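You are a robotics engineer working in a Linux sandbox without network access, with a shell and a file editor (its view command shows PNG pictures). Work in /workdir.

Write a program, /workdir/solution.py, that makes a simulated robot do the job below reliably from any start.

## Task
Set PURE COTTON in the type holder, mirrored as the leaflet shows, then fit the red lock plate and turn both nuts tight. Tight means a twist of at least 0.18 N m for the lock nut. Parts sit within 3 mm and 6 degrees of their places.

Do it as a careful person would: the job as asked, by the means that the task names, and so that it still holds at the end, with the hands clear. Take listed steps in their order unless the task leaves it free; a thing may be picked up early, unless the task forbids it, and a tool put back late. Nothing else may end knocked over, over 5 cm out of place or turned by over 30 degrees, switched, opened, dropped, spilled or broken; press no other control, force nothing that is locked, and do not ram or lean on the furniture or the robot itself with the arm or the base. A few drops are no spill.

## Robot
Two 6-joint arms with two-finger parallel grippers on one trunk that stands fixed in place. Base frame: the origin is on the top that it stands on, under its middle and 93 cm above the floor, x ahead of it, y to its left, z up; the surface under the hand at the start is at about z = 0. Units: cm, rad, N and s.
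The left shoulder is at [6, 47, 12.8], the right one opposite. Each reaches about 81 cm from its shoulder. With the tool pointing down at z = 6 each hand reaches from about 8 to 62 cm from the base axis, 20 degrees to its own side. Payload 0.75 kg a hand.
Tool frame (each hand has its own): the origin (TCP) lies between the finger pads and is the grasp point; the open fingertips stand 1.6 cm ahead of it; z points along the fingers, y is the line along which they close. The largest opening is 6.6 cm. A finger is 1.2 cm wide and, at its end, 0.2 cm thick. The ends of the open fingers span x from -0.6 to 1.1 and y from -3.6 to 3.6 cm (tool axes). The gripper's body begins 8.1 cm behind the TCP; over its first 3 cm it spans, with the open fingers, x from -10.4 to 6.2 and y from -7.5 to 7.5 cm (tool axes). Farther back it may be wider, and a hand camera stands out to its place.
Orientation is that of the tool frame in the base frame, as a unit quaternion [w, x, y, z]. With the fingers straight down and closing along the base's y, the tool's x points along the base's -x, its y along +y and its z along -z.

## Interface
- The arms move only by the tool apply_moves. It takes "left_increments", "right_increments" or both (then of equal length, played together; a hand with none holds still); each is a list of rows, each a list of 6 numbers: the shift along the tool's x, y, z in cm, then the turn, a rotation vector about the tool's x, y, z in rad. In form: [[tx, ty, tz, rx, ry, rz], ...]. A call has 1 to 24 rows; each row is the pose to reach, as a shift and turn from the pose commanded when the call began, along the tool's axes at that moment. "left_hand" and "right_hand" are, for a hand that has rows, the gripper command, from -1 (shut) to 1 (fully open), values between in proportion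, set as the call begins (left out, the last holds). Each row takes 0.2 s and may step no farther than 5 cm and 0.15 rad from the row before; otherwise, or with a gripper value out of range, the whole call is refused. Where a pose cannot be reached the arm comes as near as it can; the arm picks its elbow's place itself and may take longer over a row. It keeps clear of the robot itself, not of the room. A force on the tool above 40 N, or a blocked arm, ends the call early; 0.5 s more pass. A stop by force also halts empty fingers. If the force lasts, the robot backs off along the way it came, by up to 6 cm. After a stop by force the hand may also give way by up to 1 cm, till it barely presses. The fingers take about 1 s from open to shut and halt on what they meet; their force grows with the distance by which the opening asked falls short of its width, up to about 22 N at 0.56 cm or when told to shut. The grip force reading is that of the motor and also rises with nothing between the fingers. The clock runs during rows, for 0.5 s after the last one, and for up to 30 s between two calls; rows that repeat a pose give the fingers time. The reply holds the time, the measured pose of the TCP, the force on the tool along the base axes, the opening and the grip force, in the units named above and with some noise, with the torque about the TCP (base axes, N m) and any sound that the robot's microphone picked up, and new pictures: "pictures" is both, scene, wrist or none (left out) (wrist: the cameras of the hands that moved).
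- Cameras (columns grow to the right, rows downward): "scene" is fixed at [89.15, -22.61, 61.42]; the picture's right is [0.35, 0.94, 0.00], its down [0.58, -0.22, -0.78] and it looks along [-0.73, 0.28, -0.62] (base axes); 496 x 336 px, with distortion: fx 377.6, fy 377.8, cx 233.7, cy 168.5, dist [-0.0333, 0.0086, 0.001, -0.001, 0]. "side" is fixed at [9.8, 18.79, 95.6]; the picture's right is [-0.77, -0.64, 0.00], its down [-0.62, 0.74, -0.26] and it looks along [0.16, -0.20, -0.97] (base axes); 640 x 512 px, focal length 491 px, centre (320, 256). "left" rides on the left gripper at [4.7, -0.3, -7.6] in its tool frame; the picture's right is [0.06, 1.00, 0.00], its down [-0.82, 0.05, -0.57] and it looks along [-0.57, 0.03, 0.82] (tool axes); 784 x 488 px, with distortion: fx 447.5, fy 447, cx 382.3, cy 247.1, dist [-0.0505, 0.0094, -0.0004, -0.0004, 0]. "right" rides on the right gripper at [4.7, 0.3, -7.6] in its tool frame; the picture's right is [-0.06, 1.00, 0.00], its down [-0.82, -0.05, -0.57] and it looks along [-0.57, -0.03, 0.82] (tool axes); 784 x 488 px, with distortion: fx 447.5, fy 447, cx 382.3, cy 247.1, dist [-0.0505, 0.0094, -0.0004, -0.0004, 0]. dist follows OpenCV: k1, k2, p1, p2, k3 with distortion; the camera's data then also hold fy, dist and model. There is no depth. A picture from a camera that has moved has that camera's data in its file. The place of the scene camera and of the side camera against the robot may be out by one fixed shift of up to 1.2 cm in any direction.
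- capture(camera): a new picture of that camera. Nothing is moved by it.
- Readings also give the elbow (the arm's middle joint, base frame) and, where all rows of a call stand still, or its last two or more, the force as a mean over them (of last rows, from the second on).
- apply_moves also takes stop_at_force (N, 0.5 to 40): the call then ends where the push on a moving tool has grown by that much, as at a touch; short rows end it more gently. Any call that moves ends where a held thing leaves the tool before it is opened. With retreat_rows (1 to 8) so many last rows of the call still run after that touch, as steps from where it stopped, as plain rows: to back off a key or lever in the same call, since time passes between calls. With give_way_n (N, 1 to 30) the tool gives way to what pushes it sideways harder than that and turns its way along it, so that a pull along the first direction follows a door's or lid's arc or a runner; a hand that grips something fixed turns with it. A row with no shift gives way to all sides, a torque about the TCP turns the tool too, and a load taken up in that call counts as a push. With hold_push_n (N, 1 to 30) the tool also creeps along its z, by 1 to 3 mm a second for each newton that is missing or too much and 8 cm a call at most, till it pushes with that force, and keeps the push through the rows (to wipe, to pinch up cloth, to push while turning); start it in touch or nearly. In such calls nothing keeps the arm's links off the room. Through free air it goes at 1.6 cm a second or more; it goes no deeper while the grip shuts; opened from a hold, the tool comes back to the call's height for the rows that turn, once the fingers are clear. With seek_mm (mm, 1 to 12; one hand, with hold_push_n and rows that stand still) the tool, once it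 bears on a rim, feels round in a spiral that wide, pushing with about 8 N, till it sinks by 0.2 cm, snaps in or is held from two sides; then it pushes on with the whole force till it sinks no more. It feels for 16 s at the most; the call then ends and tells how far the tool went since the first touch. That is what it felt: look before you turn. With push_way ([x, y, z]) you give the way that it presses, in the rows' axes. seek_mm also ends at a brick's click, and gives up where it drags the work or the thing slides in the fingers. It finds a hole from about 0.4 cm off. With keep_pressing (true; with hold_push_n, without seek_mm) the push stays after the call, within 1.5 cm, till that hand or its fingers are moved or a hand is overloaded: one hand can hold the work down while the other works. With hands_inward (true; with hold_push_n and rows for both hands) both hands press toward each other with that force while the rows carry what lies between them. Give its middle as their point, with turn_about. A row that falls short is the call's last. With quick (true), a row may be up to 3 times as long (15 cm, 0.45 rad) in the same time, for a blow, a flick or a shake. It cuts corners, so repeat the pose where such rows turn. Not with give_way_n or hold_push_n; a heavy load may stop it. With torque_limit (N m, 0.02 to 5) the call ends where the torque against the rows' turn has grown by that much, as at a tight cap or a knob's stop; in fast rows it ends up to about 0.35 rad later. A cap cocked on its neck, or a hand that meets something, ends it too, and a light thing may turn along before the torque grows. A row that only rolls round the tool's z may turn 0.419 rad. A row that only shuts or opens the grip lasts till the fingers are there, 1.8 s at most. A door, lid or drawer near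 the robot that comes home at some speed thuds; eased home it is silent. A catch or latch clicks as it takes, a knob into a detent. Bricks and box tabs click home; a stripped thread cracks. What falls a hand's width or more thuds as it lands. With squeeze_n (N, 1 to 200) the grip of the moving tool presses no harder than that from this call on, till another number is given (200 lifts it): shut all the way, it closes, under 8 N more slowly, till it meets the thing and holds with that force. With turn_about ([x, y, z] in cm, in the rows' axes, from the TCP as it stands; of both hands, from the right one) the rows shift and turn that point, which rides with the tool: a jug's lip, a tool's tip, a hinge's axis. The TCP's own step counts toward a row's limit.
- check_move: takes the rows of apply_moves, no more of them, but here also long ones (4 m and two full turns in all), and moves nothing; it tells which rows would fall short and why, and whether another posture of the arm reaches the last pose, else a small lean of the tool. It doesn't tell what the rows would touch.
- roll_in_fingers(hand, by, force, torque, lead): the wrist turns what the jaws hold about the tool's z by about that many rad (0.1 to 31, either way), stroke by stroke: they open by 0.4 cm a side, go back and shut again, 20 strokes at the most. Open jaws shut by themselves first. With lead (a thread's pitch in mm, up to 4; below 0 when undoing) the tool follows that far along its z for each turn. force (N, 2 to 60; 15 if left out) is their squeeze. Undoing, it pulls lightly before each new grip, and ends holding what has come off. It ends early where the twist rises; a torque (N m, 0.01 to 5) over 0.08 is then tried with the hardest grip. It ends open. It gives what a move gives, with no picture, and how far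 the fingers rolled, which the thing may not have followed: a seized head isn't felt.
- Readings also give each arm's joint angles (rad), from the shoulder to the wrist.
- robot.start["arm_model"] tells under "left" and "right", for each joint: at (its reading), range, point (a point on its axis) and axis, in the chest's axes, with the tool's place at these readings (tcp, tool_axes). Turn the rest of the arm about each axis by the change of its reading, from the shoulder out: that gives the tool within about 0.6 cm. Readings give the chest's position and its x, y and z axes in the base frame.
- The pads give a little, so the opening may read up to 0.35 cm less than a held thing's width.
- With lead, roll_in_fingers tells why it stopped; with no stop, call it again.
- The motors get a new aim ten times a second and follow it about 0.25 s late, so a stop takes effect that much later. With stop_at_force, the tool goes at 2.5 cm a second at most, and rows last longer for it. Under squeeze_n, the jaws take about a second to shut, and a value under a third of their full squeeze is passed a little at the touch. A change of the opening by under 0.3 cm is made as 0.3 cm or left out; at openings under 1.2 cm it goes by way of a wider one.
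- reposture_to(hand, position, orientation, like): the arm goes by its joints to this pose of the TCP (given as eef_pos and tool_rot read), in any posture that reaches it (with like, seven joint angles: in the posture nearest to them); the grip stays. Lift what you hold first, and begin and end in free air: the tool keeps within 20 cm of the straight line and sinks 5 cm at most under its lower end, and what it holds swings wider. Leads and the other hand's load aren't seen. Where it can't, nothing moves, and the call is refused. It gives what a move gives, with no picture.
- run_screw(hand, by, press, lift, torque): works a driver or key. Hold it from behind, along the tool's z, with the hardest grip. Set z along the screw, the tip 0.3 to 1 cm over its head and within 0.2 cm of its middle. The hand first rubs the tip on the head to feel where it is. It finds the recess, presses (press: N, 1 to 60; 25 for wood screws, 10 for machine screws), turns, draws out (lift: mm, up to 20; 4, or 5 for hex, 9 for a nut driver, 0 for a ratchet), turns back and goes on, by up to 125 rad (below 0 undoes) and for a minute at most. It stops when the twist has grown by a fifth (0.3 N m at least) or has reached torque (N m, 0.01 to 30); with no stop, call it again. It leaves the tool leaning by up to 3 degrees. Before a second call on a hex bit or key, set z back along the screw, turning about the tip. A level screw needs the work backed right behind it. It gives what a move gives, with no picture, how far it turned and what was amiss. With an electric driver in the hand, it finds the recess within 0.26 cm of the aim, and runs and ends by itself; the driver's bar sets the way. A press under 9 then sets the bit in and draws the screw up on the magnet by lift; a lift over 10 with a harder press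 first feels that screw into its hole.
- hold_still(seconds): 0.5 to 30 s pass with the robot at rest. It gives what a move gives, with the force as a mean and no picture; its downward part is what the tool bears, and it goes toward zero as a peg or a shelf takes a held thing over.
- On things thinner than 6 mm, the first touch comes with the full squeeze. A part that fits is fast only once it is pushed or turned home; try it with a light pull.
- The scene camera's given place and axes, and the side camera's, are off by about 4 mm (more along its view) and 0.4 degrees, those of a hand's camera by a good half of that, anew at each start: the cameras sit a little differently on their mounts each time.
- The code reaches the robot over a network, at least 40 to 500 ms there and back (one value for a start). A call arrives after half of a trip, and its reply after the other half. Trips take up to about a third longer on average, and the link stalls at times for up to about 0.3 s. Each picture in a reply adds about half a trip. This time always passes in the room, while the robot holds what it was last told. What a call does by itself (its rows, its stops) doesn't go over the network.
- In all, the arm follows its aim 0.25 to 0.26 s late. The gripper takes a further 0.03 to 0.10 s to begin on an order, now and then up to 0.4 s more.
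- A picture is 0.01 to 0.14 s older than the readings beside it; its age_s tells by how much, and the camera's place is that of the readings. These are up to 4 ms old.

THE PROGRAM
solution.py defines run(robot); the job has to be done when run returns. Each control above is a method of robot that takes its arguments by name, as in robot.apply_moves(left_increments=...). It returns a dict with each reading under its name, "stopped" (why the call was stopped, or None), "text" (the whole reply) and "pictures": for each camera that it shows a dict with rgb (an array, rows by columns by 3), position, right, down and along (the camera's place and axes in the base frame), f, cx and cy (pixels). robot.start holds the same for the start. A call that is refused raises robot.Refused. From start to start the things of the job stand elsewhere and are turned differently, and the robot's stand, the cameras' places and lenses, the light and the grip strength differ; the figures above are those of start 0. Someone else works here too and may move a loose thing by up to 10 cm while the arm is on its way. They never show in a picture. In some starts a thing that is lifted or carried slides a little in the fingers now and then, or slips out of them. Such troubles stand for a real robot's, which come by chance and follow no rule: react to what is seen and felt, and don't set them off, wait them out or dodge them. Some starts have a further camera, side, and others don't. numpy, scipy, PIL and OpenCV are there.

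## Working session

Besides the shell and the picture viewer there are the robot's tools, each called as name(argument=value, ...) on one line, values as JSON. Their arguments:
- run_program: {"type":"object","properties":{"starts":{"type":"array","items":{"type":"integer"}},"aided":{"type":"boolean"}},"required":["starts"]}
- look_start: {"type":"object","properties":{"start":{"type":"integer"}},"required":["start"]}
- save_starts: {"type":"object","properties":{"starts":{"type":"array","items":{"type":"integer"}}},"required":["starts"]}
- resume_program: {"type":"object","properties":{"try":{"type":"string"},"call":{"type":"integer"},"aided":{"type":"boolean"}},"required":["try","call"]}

Start 0 reads:
time: 0.0
left_eef_pos: [30.2, 18.62, 26.72]
left_tool_rot: [-0.003, 0.0, 1.0, 0.004]
left_contact_force: [0.4, 1.2, 0.5]
left_wrist_torque: [0.03, 0.02, 0.01]
left_finger_gap: 6.6
left_grip_force: 0.1
left_joint angles: [0.866, 0.063, 0.0, 1.365, 0.0, 1.724, 0.864]
left_elbow: [11.01, 41.09, 42.4]
right_eef_pos: [33.61, -11.23, 22.45]
right_tool_rot: [-0.003, -0.001, 1.0, -0.005]
right_contact_force: [0.4, 0.0, -0.5]
right_wrist_torque: [0.01, -0.05, 0.04]
right_finger_gap: 6.6
right_grip_force: 0.1
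right_joint angles: [0.915, 0.34, 0.0, 1.119, 0.0, 1.695, 0.911]
right_elbow: [15.6, -34.62, 39.1]
chest position: [0.01, -0.01, 12.81]
chest axes: [[1.0, 0.0004, 0.0], [-0.0004, 1.0, 0.0], [0.0, 0.0, 1.0]]
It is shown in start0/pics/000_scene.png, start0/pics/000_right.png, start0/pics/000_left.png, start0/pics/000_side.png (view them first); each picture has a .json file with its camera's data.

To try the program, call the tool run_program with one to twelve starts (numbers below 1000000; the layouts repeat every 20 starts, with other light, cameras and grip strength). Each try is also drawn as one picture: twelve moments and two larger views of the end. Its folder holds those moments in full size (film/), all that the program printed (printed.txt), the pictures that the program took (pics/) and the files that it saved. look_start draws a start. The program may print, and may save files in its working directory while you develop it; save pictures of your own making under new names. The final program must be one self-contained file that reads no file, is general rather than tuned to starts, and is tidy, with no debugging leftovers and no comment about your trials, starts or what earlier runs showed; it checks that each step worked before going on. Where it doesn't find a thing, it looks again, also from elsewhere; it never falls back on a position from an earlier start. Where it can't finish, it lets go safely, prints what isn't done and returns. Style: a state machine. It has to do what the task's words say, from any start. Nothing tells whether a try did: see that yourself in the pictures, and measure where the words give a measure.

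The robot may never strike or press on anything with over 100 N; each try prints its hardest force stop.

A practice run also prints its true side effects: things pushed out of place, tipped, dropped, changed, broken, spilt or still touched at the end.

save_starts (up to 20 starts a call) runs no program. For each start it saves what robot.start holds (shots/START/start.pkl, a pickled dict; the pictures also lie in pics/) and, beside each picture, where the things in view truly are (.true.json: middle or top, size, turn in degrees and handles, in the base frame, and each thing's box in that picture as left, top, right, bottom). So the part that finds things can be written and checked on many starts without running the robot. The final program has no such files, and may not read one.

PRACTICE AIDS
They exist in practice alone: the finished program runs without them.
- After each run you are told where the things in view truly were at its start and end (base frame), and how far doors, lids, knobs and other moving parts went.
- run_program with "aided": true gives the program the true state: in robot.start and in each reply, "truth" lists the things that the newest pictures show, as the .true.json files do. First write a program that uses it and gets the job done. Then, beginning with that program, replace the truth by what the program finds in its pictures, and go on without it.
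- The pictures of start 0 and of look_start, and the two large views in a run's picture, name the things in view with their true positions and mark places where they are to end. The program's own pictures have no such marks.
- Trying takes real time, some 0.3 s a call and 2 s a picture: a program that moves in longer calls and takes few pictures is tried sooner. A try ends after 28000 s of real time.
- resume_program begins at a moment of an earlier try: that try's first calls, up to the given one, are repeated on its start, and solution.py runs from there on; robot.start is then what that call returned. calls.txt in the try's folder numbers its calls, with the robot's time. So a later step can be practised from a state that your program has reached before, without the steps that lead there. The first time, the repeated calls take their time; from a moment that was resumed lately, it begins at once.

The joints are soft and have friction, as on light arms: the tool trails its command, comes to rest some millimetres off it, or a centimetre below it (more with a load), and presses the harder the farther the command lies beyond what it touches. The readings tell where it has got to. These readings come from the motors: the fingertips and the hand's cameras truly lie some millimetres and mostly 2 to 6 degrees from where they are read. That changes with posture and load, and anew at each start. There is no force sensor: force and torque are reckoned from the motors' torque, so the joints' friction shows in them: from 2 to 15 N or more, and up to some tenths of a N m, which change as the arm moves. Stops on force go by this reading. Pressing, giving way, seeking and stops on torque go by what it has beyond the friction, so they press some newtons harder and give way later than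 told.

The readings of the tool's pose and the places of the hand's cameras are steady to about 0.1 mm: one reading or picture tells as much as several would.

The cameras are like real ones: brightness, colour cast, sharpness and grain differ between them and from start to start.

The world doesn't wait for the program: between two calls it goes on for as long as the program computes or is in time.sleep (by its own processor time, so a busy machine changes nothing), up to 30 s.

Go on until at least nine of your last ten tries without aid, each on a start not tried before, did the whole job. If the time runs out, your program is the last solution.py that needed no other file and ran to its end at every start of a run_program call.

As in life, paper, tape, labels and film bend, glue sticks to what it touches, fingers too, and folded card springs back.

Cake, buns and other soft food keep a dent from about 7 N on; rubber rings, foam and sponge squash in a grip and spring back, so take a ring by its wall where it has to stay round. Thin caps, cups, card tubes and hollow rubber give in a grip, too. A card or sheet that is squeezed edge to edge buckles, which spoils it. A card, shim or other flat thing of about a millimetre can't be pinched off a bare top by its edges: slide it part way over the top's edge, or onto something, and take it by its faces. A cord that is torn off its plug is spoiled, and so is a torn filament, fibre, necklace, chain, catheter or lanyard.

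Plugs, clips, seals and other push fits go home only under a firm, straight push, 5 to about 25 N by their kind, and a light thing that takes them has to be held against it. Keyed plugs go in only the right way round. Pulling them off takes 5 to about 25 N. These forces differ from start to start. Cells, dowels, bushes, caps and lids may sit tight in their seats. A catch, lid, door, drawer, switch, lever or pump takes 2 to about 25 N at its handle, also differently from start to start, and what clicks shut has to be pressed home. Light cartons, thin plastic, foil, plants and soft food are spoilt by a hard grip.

```bash
cd /workdir; ls -laR . | head -50; for f in start0/pics/*.json; do echo $f; cat $f; echo; done; nproc; free -g; python3 -c "import cv2, scipy, numpy; print(cv2.__version__, scipy.__version__, numpy.__version__)"
```

```text
.:
total 16
drwxr-xr-x  4 agent agent 4096 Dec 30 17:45 .
drwxr-xr-x 22 root  root  4096 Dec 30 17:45 ..
drwxr-xr-x  2 agent agent 4096 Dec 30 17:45 pics
drwxr-xr-x  3 agent agent 4096 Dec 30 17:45 start0

./pics:
total 8
drwxr-xr-x 2 agent agent 4096 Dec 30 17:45 .
drwxr-xr-x 4 agent agent 4096 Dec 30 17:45 ..

./start0:
total 12
drwxr-xr-x 3 agent agent 4096 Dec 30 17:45 .
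drwxr-xr-x 4 agent agent 4096 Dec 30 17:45 ..
drwxr-xr-x 2 agent agent 4096 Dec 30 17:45 pics

./start0/pics:
total 1940
drwxr-xr-x 2 agent agent   4096 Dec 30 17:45 .
drwxr-xr-x 3 agent agent   4096 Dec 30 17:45 ..
-rw-r--r-- 1 agent agent    274 Jan  1  1970 000_left.json
-rw-r--r-- 1 agent agent 548397 Jan  1  1970 000_left.png
-rw-r--r-- 1 agent agent    277 Jan  1  1970 000_right.json
-rw-r--r-- 1 agent agent 596501 Jan  1  1970 000_right.png
-rw-r--r-- 1 agent agent    269 Jan  1  1970 000_scene.json
-rw-r--r-- 1 agent agent 272854 Jan  1  1970 000_scene.png
-rw-r--r-- 1 agent agent    192 Jan  1  1970 000_side.json
-rw-r--r-- 1 agent agent 537926 Jan  1  1970 000_side.png
start0/pics/000_left.json
{"position": [25.54, 18.18, 34.43], "right": [-0.0613, 0.9981, 0.009], "down": [0.8193, 0.0451, 0.5716], "along": [0.5702, 0.0425, -0.8204], "f": 447.5, "cx": 382.3, "cy": 247.1, "fy": 447.0, "dist": [-0.0505, 0.0094, -0.0004, -0.0004, 0], "model": "radial", "age_s": 0.025}
start0/pics/000_right.json
{"position": [28.94, -10.82, 30.0], "right": [0.0571, 0.9984, -0.0086], "down": [0.8204, -0.0419, 0.5704], "along": [0.5691, -0.0396, -0.8214], "f": 447.5, "cx": 382.3, "cy": 247.1, "fy": 447.0, "dist": [-0.0505, 0.0094, -0.0004, -0.0004, 0], "model": "radial", "age_s": 0.029}
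start0/pics/000_scene.json
{"position": [89.15, -22.61, 61.42], "right": [0.3535, 0.9354, 0.0], "down": [0.5837, -0.2206, -0.7814], "along": [-0.731, 0.2762, -0.624], "f": 377.6, "cx": 233.7, "cy": 168.5, "fy": 377.8, "dist": [-0.0333, 0.0086, 0.001, -0.001, 0], "model": "radial", "age_s": 0.04}
start0/pics/000_side.json
{"position": [9.8, 18.79, 95.6], "right": [-0.7707, -0.6373, 0.0], "down": [-0.6161, 0.745, -0.2557], "along": [0.1629, -0.1971, -0.9668], "f": 490.6, "cx": 320.0, "cy": 256.0, "age_s": 0.018}
2
               total        used        free      shared  buff/cache   available
Mem:               3           0           3           0           0           3
Swap:              0           0           0
4.12.0 1.16.1 2.3.5
```

View /workdir/start0/pics/000_scene.png

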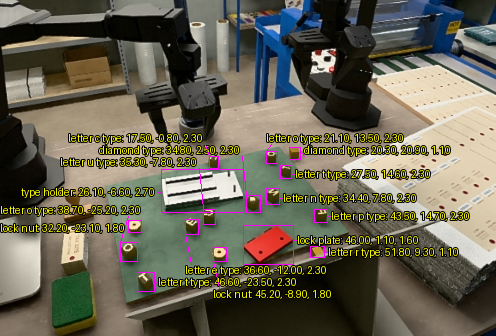

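View /workdir/start0/pics/000_right.png

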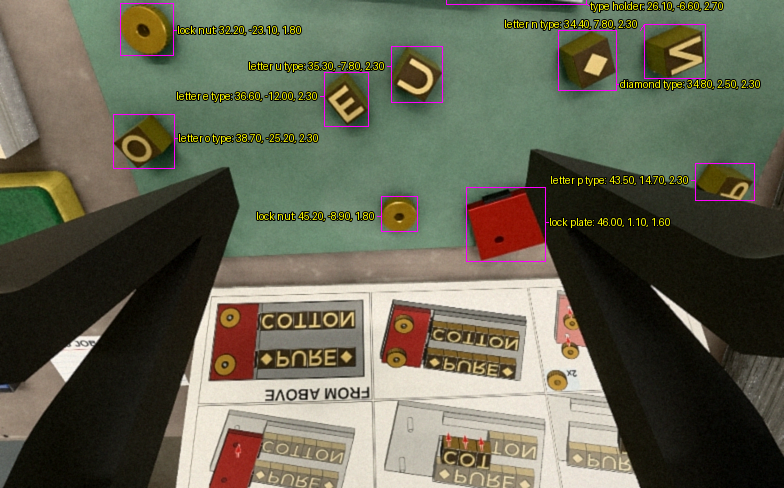

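View /workdir/start0/pics/000_left.png

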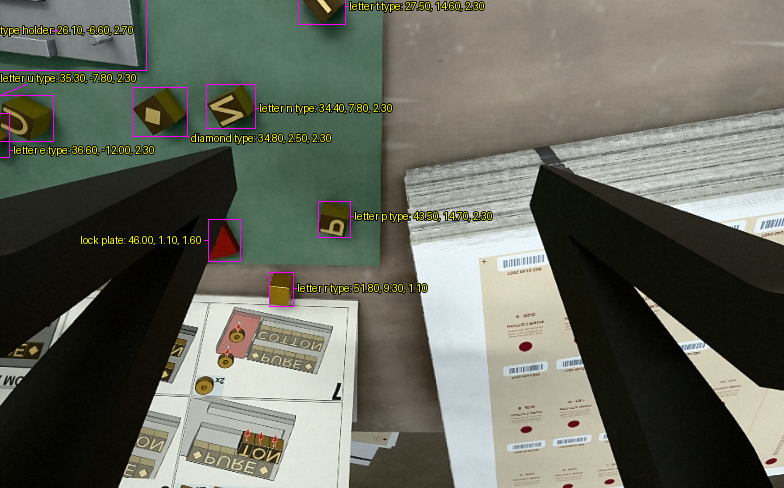

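View /workdir/start0/pics/000_side.png

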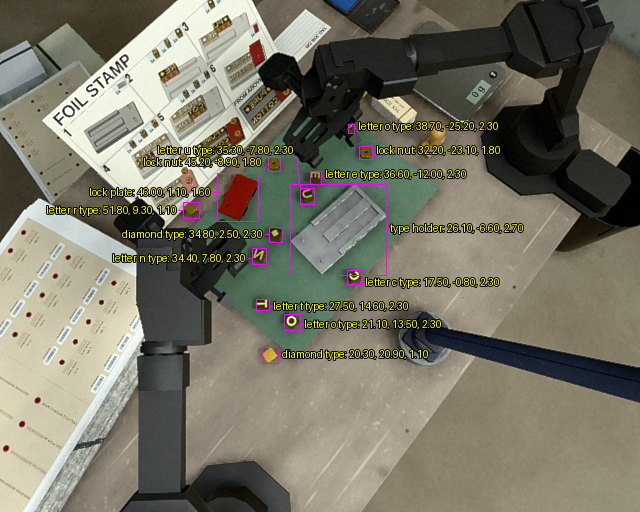

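save_starts(starts=[0,1,2,3,4,5,6,7,8,9,10,11,12,13,14,15,16,17,18,19])

```text
shots/0: start.pkl, pics/000_scene.true.json, pics/000_right.true.json, pics/000_left.true.json, pics/000_side.true.json
shots/1: start.pkl, pics/000_scene.true.json, pics/000_right.true.json, pics/000_left.true.json, pics/000_side.true.json
shots/2: start.pkl, pics/000_scene.true.json, pics/000_right.true.json, pics/000_left.true.json, pics/000_side.true.json
shots/3: start.pkl, pics/000_scene.true.json, pics/000_right.true.json, pics/000_left.true.json, pics/000_side.true.json
shots/4: start.pkl, pics/000_scene.true.json, pics/000_right.true.json, pics/000_left.true.json, pics/000_side.true.json
shots/5: start.pkl, pics/000_scene.true.json, pics/000_right.true.json, pics/000_left.true.json, pics/000_side.true.json
shots/6: start.pkl, pics/000_scene.true.json, pics/000_right.true.json, pics/000_left.true.json, pics/000_side.true.json
shots/7: start.pkl, pics/000_scene.true.json, pics/000_right.true.json, pics/000_left.true.json, pics/000_side.true.json
shots/8: start.pkl, pics/000_scene.true.json, pics/000_right.true.json, pics/000_left.true.json, pics/000_side.true.json
shots/9: start.pkl, pics/000_scene.true.json, pics/000_right.true.json, pics/000_left.true.json, pics/000_side.true.json
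shots/10: start.pkl, pics/000_scene.true.json, pics/000_right.true.json, pics/000_left.true.json, pics/000_side.true.json
shots/11: start.pkl, pics/000_scene.true.json, pics/000_right.true.json, pics/000_left.true.json, pics/000_side.true.json
shots/12: start.pkl, pics/000_scene.true.json, pics/000_right.true.json, pics/000_left.true.json, pics/000_side.true.json
shots/13: start.pkl, pics/000_scene.true.json, pics/000_right.true.json, pics/000_left.true.json, pics/000_side.true.json
shots/14: start.pkl, pics/000_scene.true.json, pics/000_right.true.json, pics/000_left.true.json, pics/000_side.true.json
shots/15: start.pkl, pics/000_scene.true.json, pics/000_right.true.json, pics/000_left.true.json, pics/000_side.true.json
shots/16: start.pkl, pics/000_scene.true.json, pics/000_right.true.json, pics/000_left.true.json, pics/000_side.true.json
shots/17: start.pkl, pics/000_scene.true.json, pics/000_right.true.json, pics/000_left.true.json, pics/000_side.true.json
shots/18: start.pkl, pics/000_scene.true.json, pics/000_right.true.json, pics/000_left.true.json, pics/000_side.true.json
shots/19: start.pkl, pics/000_scene.true.json, pics/000_right.true.json, pics/000_left.true.json, pics/000_side.true.json
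```

```bash
cd /workdir; ls -R shots/0; cat shots/0/pics/000_side.true.json; python3 -c "
import pickle
d=pickle.load(open('shots/0/start.pkl','rb'))
for k,v in d.items():
    if k=='pictures':
        for c,p in v.items(): print(c,{a:(b if a!='rgb' else b.shape) for a,b in p.items()})
    else: print(k,':',v)
"
```

```text
shots/0:
pics
start.pkl

shots/0/pics:
000_left.json
000_left.png
000_left.true.json
000_right.json
000_right.png
000_right.true.json
000_scene.json
000_scene.png
000_scene.true.json
000_side.json
000_side.png
000_side.true.json
{"time_s": 0.0, "things": [{"name": "type holder", "centre": [26.1, -6.6, 2.7], "size": [17.8, 9.2, 3.1], "yaw": 83.0, "tilt": 0, "foot_top_z": [1.1, 4.2], "box": [290, 184, 386, 275]}, {"name": "diamond type", "centre": [20.3, 20.9, 1.1], "size": [2.1, 2.2, 2.3], "yaw": 166.0, "tilt": 90, "foot_top_z": [0.0, 2.2], "box": [262, 347, 278, 363]}, {"name": "letter e type", "centre": [36.6, -12.0, 2.3], "size": [1.6, 2.2, 2.3], "yaw": -56.0, "tilt": 0, "foot_top_z": [1.1, 3.4], "box": [310, 171, 321, 184]}, {"name": "letter r type", "centre": [51.8, 9.3, 1.1], "size": [1.8, 2.2, 2.3], "yaw": 84.0, "tilt": 90, "foot_top_z": [0.0, 2.2], "box": [183, 202, 199, 218]}, {"name": "letter u type", "centre": [35.3, -7.8, 2.3], "size": [2.0, 2.2, 2.3], "yaw": 149.0, "tilt": 0, "foot_top_z": [1.1, 3.4], "box": [300, 188, 314, 204]}, {"name": "letter p type", "centre": [43.5, 14.7, 2.3], "size": [1.7, 2.2, 2.3], "yaw": -13.0, "tilt": 0, "foot_top_z": [1.1, 3.4]}, {"name": "diamond type", "centre": [34.8, 2.5, 2.3], "size": [2.1, 2.2, 2.3], "yaw": 118.0, "tilt": 0, "foot_top_z": [1.1, 3.4], "box": [269, 227, 282, 242]}, {"name": "letter n type", "centre": [34.4, 7.8, 2.3], "size": [1.9, 2.2, 2.3], "yaw": -156.0, "tilt": 0, "foot_top_z": [1.1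, 3.4], "box": [252, 248, 266, 264]}, {"name": "letter o type", "centre": [21.1, 13.5, 2.3], "size": [2.0, 2.2, 2.3], "yaw": 174.0, "tilt": 0, "foot_top_z": [1.1, 3.4], "box": [284, 314, 300, 330]}, {"name": "letter t type", "centre": [46.6, -23.5, 2.3], "size": [1.7, 2.2, 2.3], "yaw": 113.0, "tilt": 0, "foot_top_z": [1.1, 3.4]}, {"name": "letter t type", "centre": [27.5, 14.6, 2.3], "size": [1.7, 2.2, 2.3], "yaw": 131.0, "tilt": 0, "foot_top_z": [1.1, 3.4], "box": [256, 299, 269, 310]}, {"name": "letter o type", "centre": [38.7, -25.2, 2.3], "size": [2.0, 2.2, 2.3], "yaw": 28.0, "tilt": 0, "foot_top_z": [1.1, 3.4], "box": [348, 124, 354, 133]}, {"name": "letter c type", "centre": [17.5, -0.8, 2.3], "size": [1.8, 2.2, 2.3], "yaw": 150.0, "tilt": 0, "foot_top_z": [1.1, 3.4], "box": [347, 270, 361, 284]}, {"name": "lock plate", "centre": [46.0, 1.1, 1.6], "size": [5.2, 9.0, 0.9], "yaw": 17.0, "tilt": 0, "foot_top_z": [1.1, 2.0], "box": [217, 173, 258, 221]}, {"name": "lock nut", "centre": [45.2, -8.9, 1.8], "size": [2.5, 2.5, 1.3], "yaw": -105.0, "tilt": 0, "foot_top_z": [1.1, 2.4], "box": [268, 157, 280, 171]}, {"name": "lock nut", "centre": [32.2, -23.1, 1.8], "size": [2.5, 2.5, 1.3], "yaw": 40.0, "tilt": 0, "foot_top_z": [1.1, 2.4], "box": [359, 146, 372, 159]}]}stopped : None
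text : time: 0.0
left_eef_pos: [30.2, 18.62, 26.72]
left_tool_rot: [-0.003, 0.0, 1.0, 0.004]
left_contact_force: [0.4, 1.2, 0.5]
left_wrist_torque: [0.03, 0.02, 0.01]
left_finger_gap: 6.6
left_grip_force: 0.1
left_joint angles: [0.866, 0.063, 0.0, 1.365, 0.0, 1.724, 0.864]
left_elbow: [11.01, 41.09, 42.4]
right_eef_pos: [33.61, -11.23, 22.45]
right_tool_rot: [-0.003, -0.001, 1.0, -0.005]
right_contact_force: [0.4, 0.0, -0.5]
right_wrist_torque: [0.01, -0.05, 0.04]
right_finger_gap: 6.6
right_grip_force: 0.1
right_joint angles: [0.915, 0.34, 0.0, 1.119, 0.0, 1.695, 0.911]
right_elbow: [15.6, -34.62, 39.1]
chest position: [0.01, -0.01, 12.81]
chest axes: [[1.0, 0.0004, 0.0], [-0.0004, 1.0, 0.0], [0.0, 0.0, 1.0]]
time : 0.0
left_eef_pos : [30.2, 18.62, 26.72]
left_tool_rot : [-0.003, 0.0, 1.0, 0.004]
left_contact_force : [0.4, 1.2, 0.5]
left_wrist_torque : [0.03, 0.02, 0.01]
left_finger_gap : 6.6
left_grip_force : 0.1
left_joint angles : [0.866, 0.063, 0.0, 1.365, 0.0, 1.724, 0.864]
left_elbow : [11.01, 41.09, 42.4]
right_eef_pos : [33.61, -11.23, 22.45]
right_tool_rot : [-0.003, -0.001, 1.0, -0.005]
right_contact_force : [0.4, 0.0, -0.5]
right_wrist_torque : [0.01, -0.05, 0.04]
right_finger_gap : 6.6
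right_grip_force : 0.1
right_joint angles : [0.915, 0.34, 0.0, 1.119, 0.0, 1.695, 0.911]
right_elbow : [15.6, -34.62, 39.1]
chest position : [0.01, -0.01, 12.81]
chest axes : [[1.0, 0.0004, 0.0], [-0.0004, 1.0, 0.0], [0.0, 0.0, 1.0]]
scene {'position': array([ 89.15, -22.61,  61.42]), 'right': array([0.3535, 0.9354, 0.    ]), 'down': array([ 0.5837, -0.2206, -0.7814]), 'along': array([-0.731 ,  0.2762, -0.624 ]), 'f': 377.6, 'cx': 233.7, 'cy': 168.5, 'fy': 377.8, 'dist': array([-0.0333,  0.0086,  0.001 , -0.001 ,  0.    ]), 'model': 'radial', 'age_s': 0.04, 'rgb': (336, 496, 3)}
right {'position': array([ 28.94, -10.82,  30.  ]), 'right': array([ 0.0571,  0.9984, -0.0086]), 'down': array([ 0.8204, -0.0419,  0.5704]), 'along': array([ 0.5691, -0.0396, -0.8214]), 'f': 447.5, 'cx': 382.3, 'cy': 247.1, 'fy': 447.0, 'dist': array([-0.0505,  0.0094, -0.0004, -0.0004,  0.    ]), 'model': 'radial', 'age_s': 0.029, 'rgb': (488, 784, 3)}
left {'position': array([25.54, 18.18, 34.43]), 'right': array([-0.0613,  0.9981,  0.009 ]), 'down': array([0.8193, 0.0451, 0.5716]), 'along': array([ 0.5702,  0.0425, -0.8204]), 'f': 447.5, 'cx': 382.3, 'cy': 247.1, 'fy': 447.0, 'dist': array([-0.0505,  0.0094, -0.0004, -0.0004,  0.    ]), 'model': 'radial', 'age_s': 0.025, 'rgb': (488, 784, 3)}
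side {'position': array([ 9.8 , 18.79, 95.6 ]), 'right': array([-0.7707, -0.6373,  0.    ]), 'down': array([-0.6161,  0.745 , -0.2557]), 'along': array([ 0.1629, -0.1971, -0.9668]), 'f': 490.6, 'cx': 320.0, 'cy': 256.0, 'age_s': 0.018, 'rgb': (512, 640, 3)}
arm_model : {'left': {'at': [0.86516, 0.06213, 0.0, 1.36432, 0.00035, 1.72473, 0.86446], 'range': [[-3.05433, 3.05433], [-1.81514, 1.22173], [0.0, 0.0], [0.03491, 3.10669], [-3.05433, 3.05433], [-1.8326, 2.19911], [-3.05433, 3.05433]], 'point': [[6.0, 47.0, -4.8], [6.0, 47.0, 0.0], [6.0, 47.0, 0.0], [11.06, 41.06, 29.58], [23.9, 25.99, 32.45], [30.31, 18.46, 33.89], [30.25, 18.53, 23.42]], 'axis': [[0.0, 0.0, -1.0], [0.7612, 0.6485, 0.0], [0.0, 0.0, 0.0], [0.7612, 0.6485, 0.0], [-0.6417, 0.7533, -0.1439], [0.7613, 0.6484, -0.0003], [0.0064, -0.0071, 1.0]], 'slides': [False, False, False, False, False, False, False], 'tcp': [30.19, 18.6, 13.92], 'tool_axes': [[-1.0, -0.0001, 0.0056], [0.0, 1.0, 0.0071], [-0.0056, 0.0071, -1.0]]}, 'right': {'at': [0.91385, 0.33999, 0.0, 1.11945, 0.00017, 1.69489, 0.91159], 'range': [[-3.05433, 3.05433], [-1.81514, 1.22173], [0.0, 0.0], [0.03491, 3.10669], [-3.05433, 3.05433], [-1.8326, 2.19911], [-3.05433, 3.05433]], 'point': [[6.0, -47.0, -4.8], [6.0, -47.0, 0.0], [6.0, -47.0, 0.0], [15.54, -34.63, 26.3], [27.68, -18.89, 28.52], [33.75, -11.02, 29.63], [33.67, -11.13, 19.16]], 'axis': [[0.0, 0.0, 1.0], [-0.7918, 0.6107, 0.0], [0.0, 0.0, 0.0], [-0.7918, 0.6107, 0.0], [0.607, 0.7869, 0.1111], [-0.7918, 0.6107, 0.0002], [-0.0079, -0.01, -0.9999]], 'slides': [False, False, False, False, False, False, False], 'tcp': [33.6, -11.22, 9.66], 'tool_axes': [[-1.0, -0.0014, 0.0072], [-0.0014, 0.9999, -0.01], [-0.0071, -0.01, -0.9999]]}}
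```

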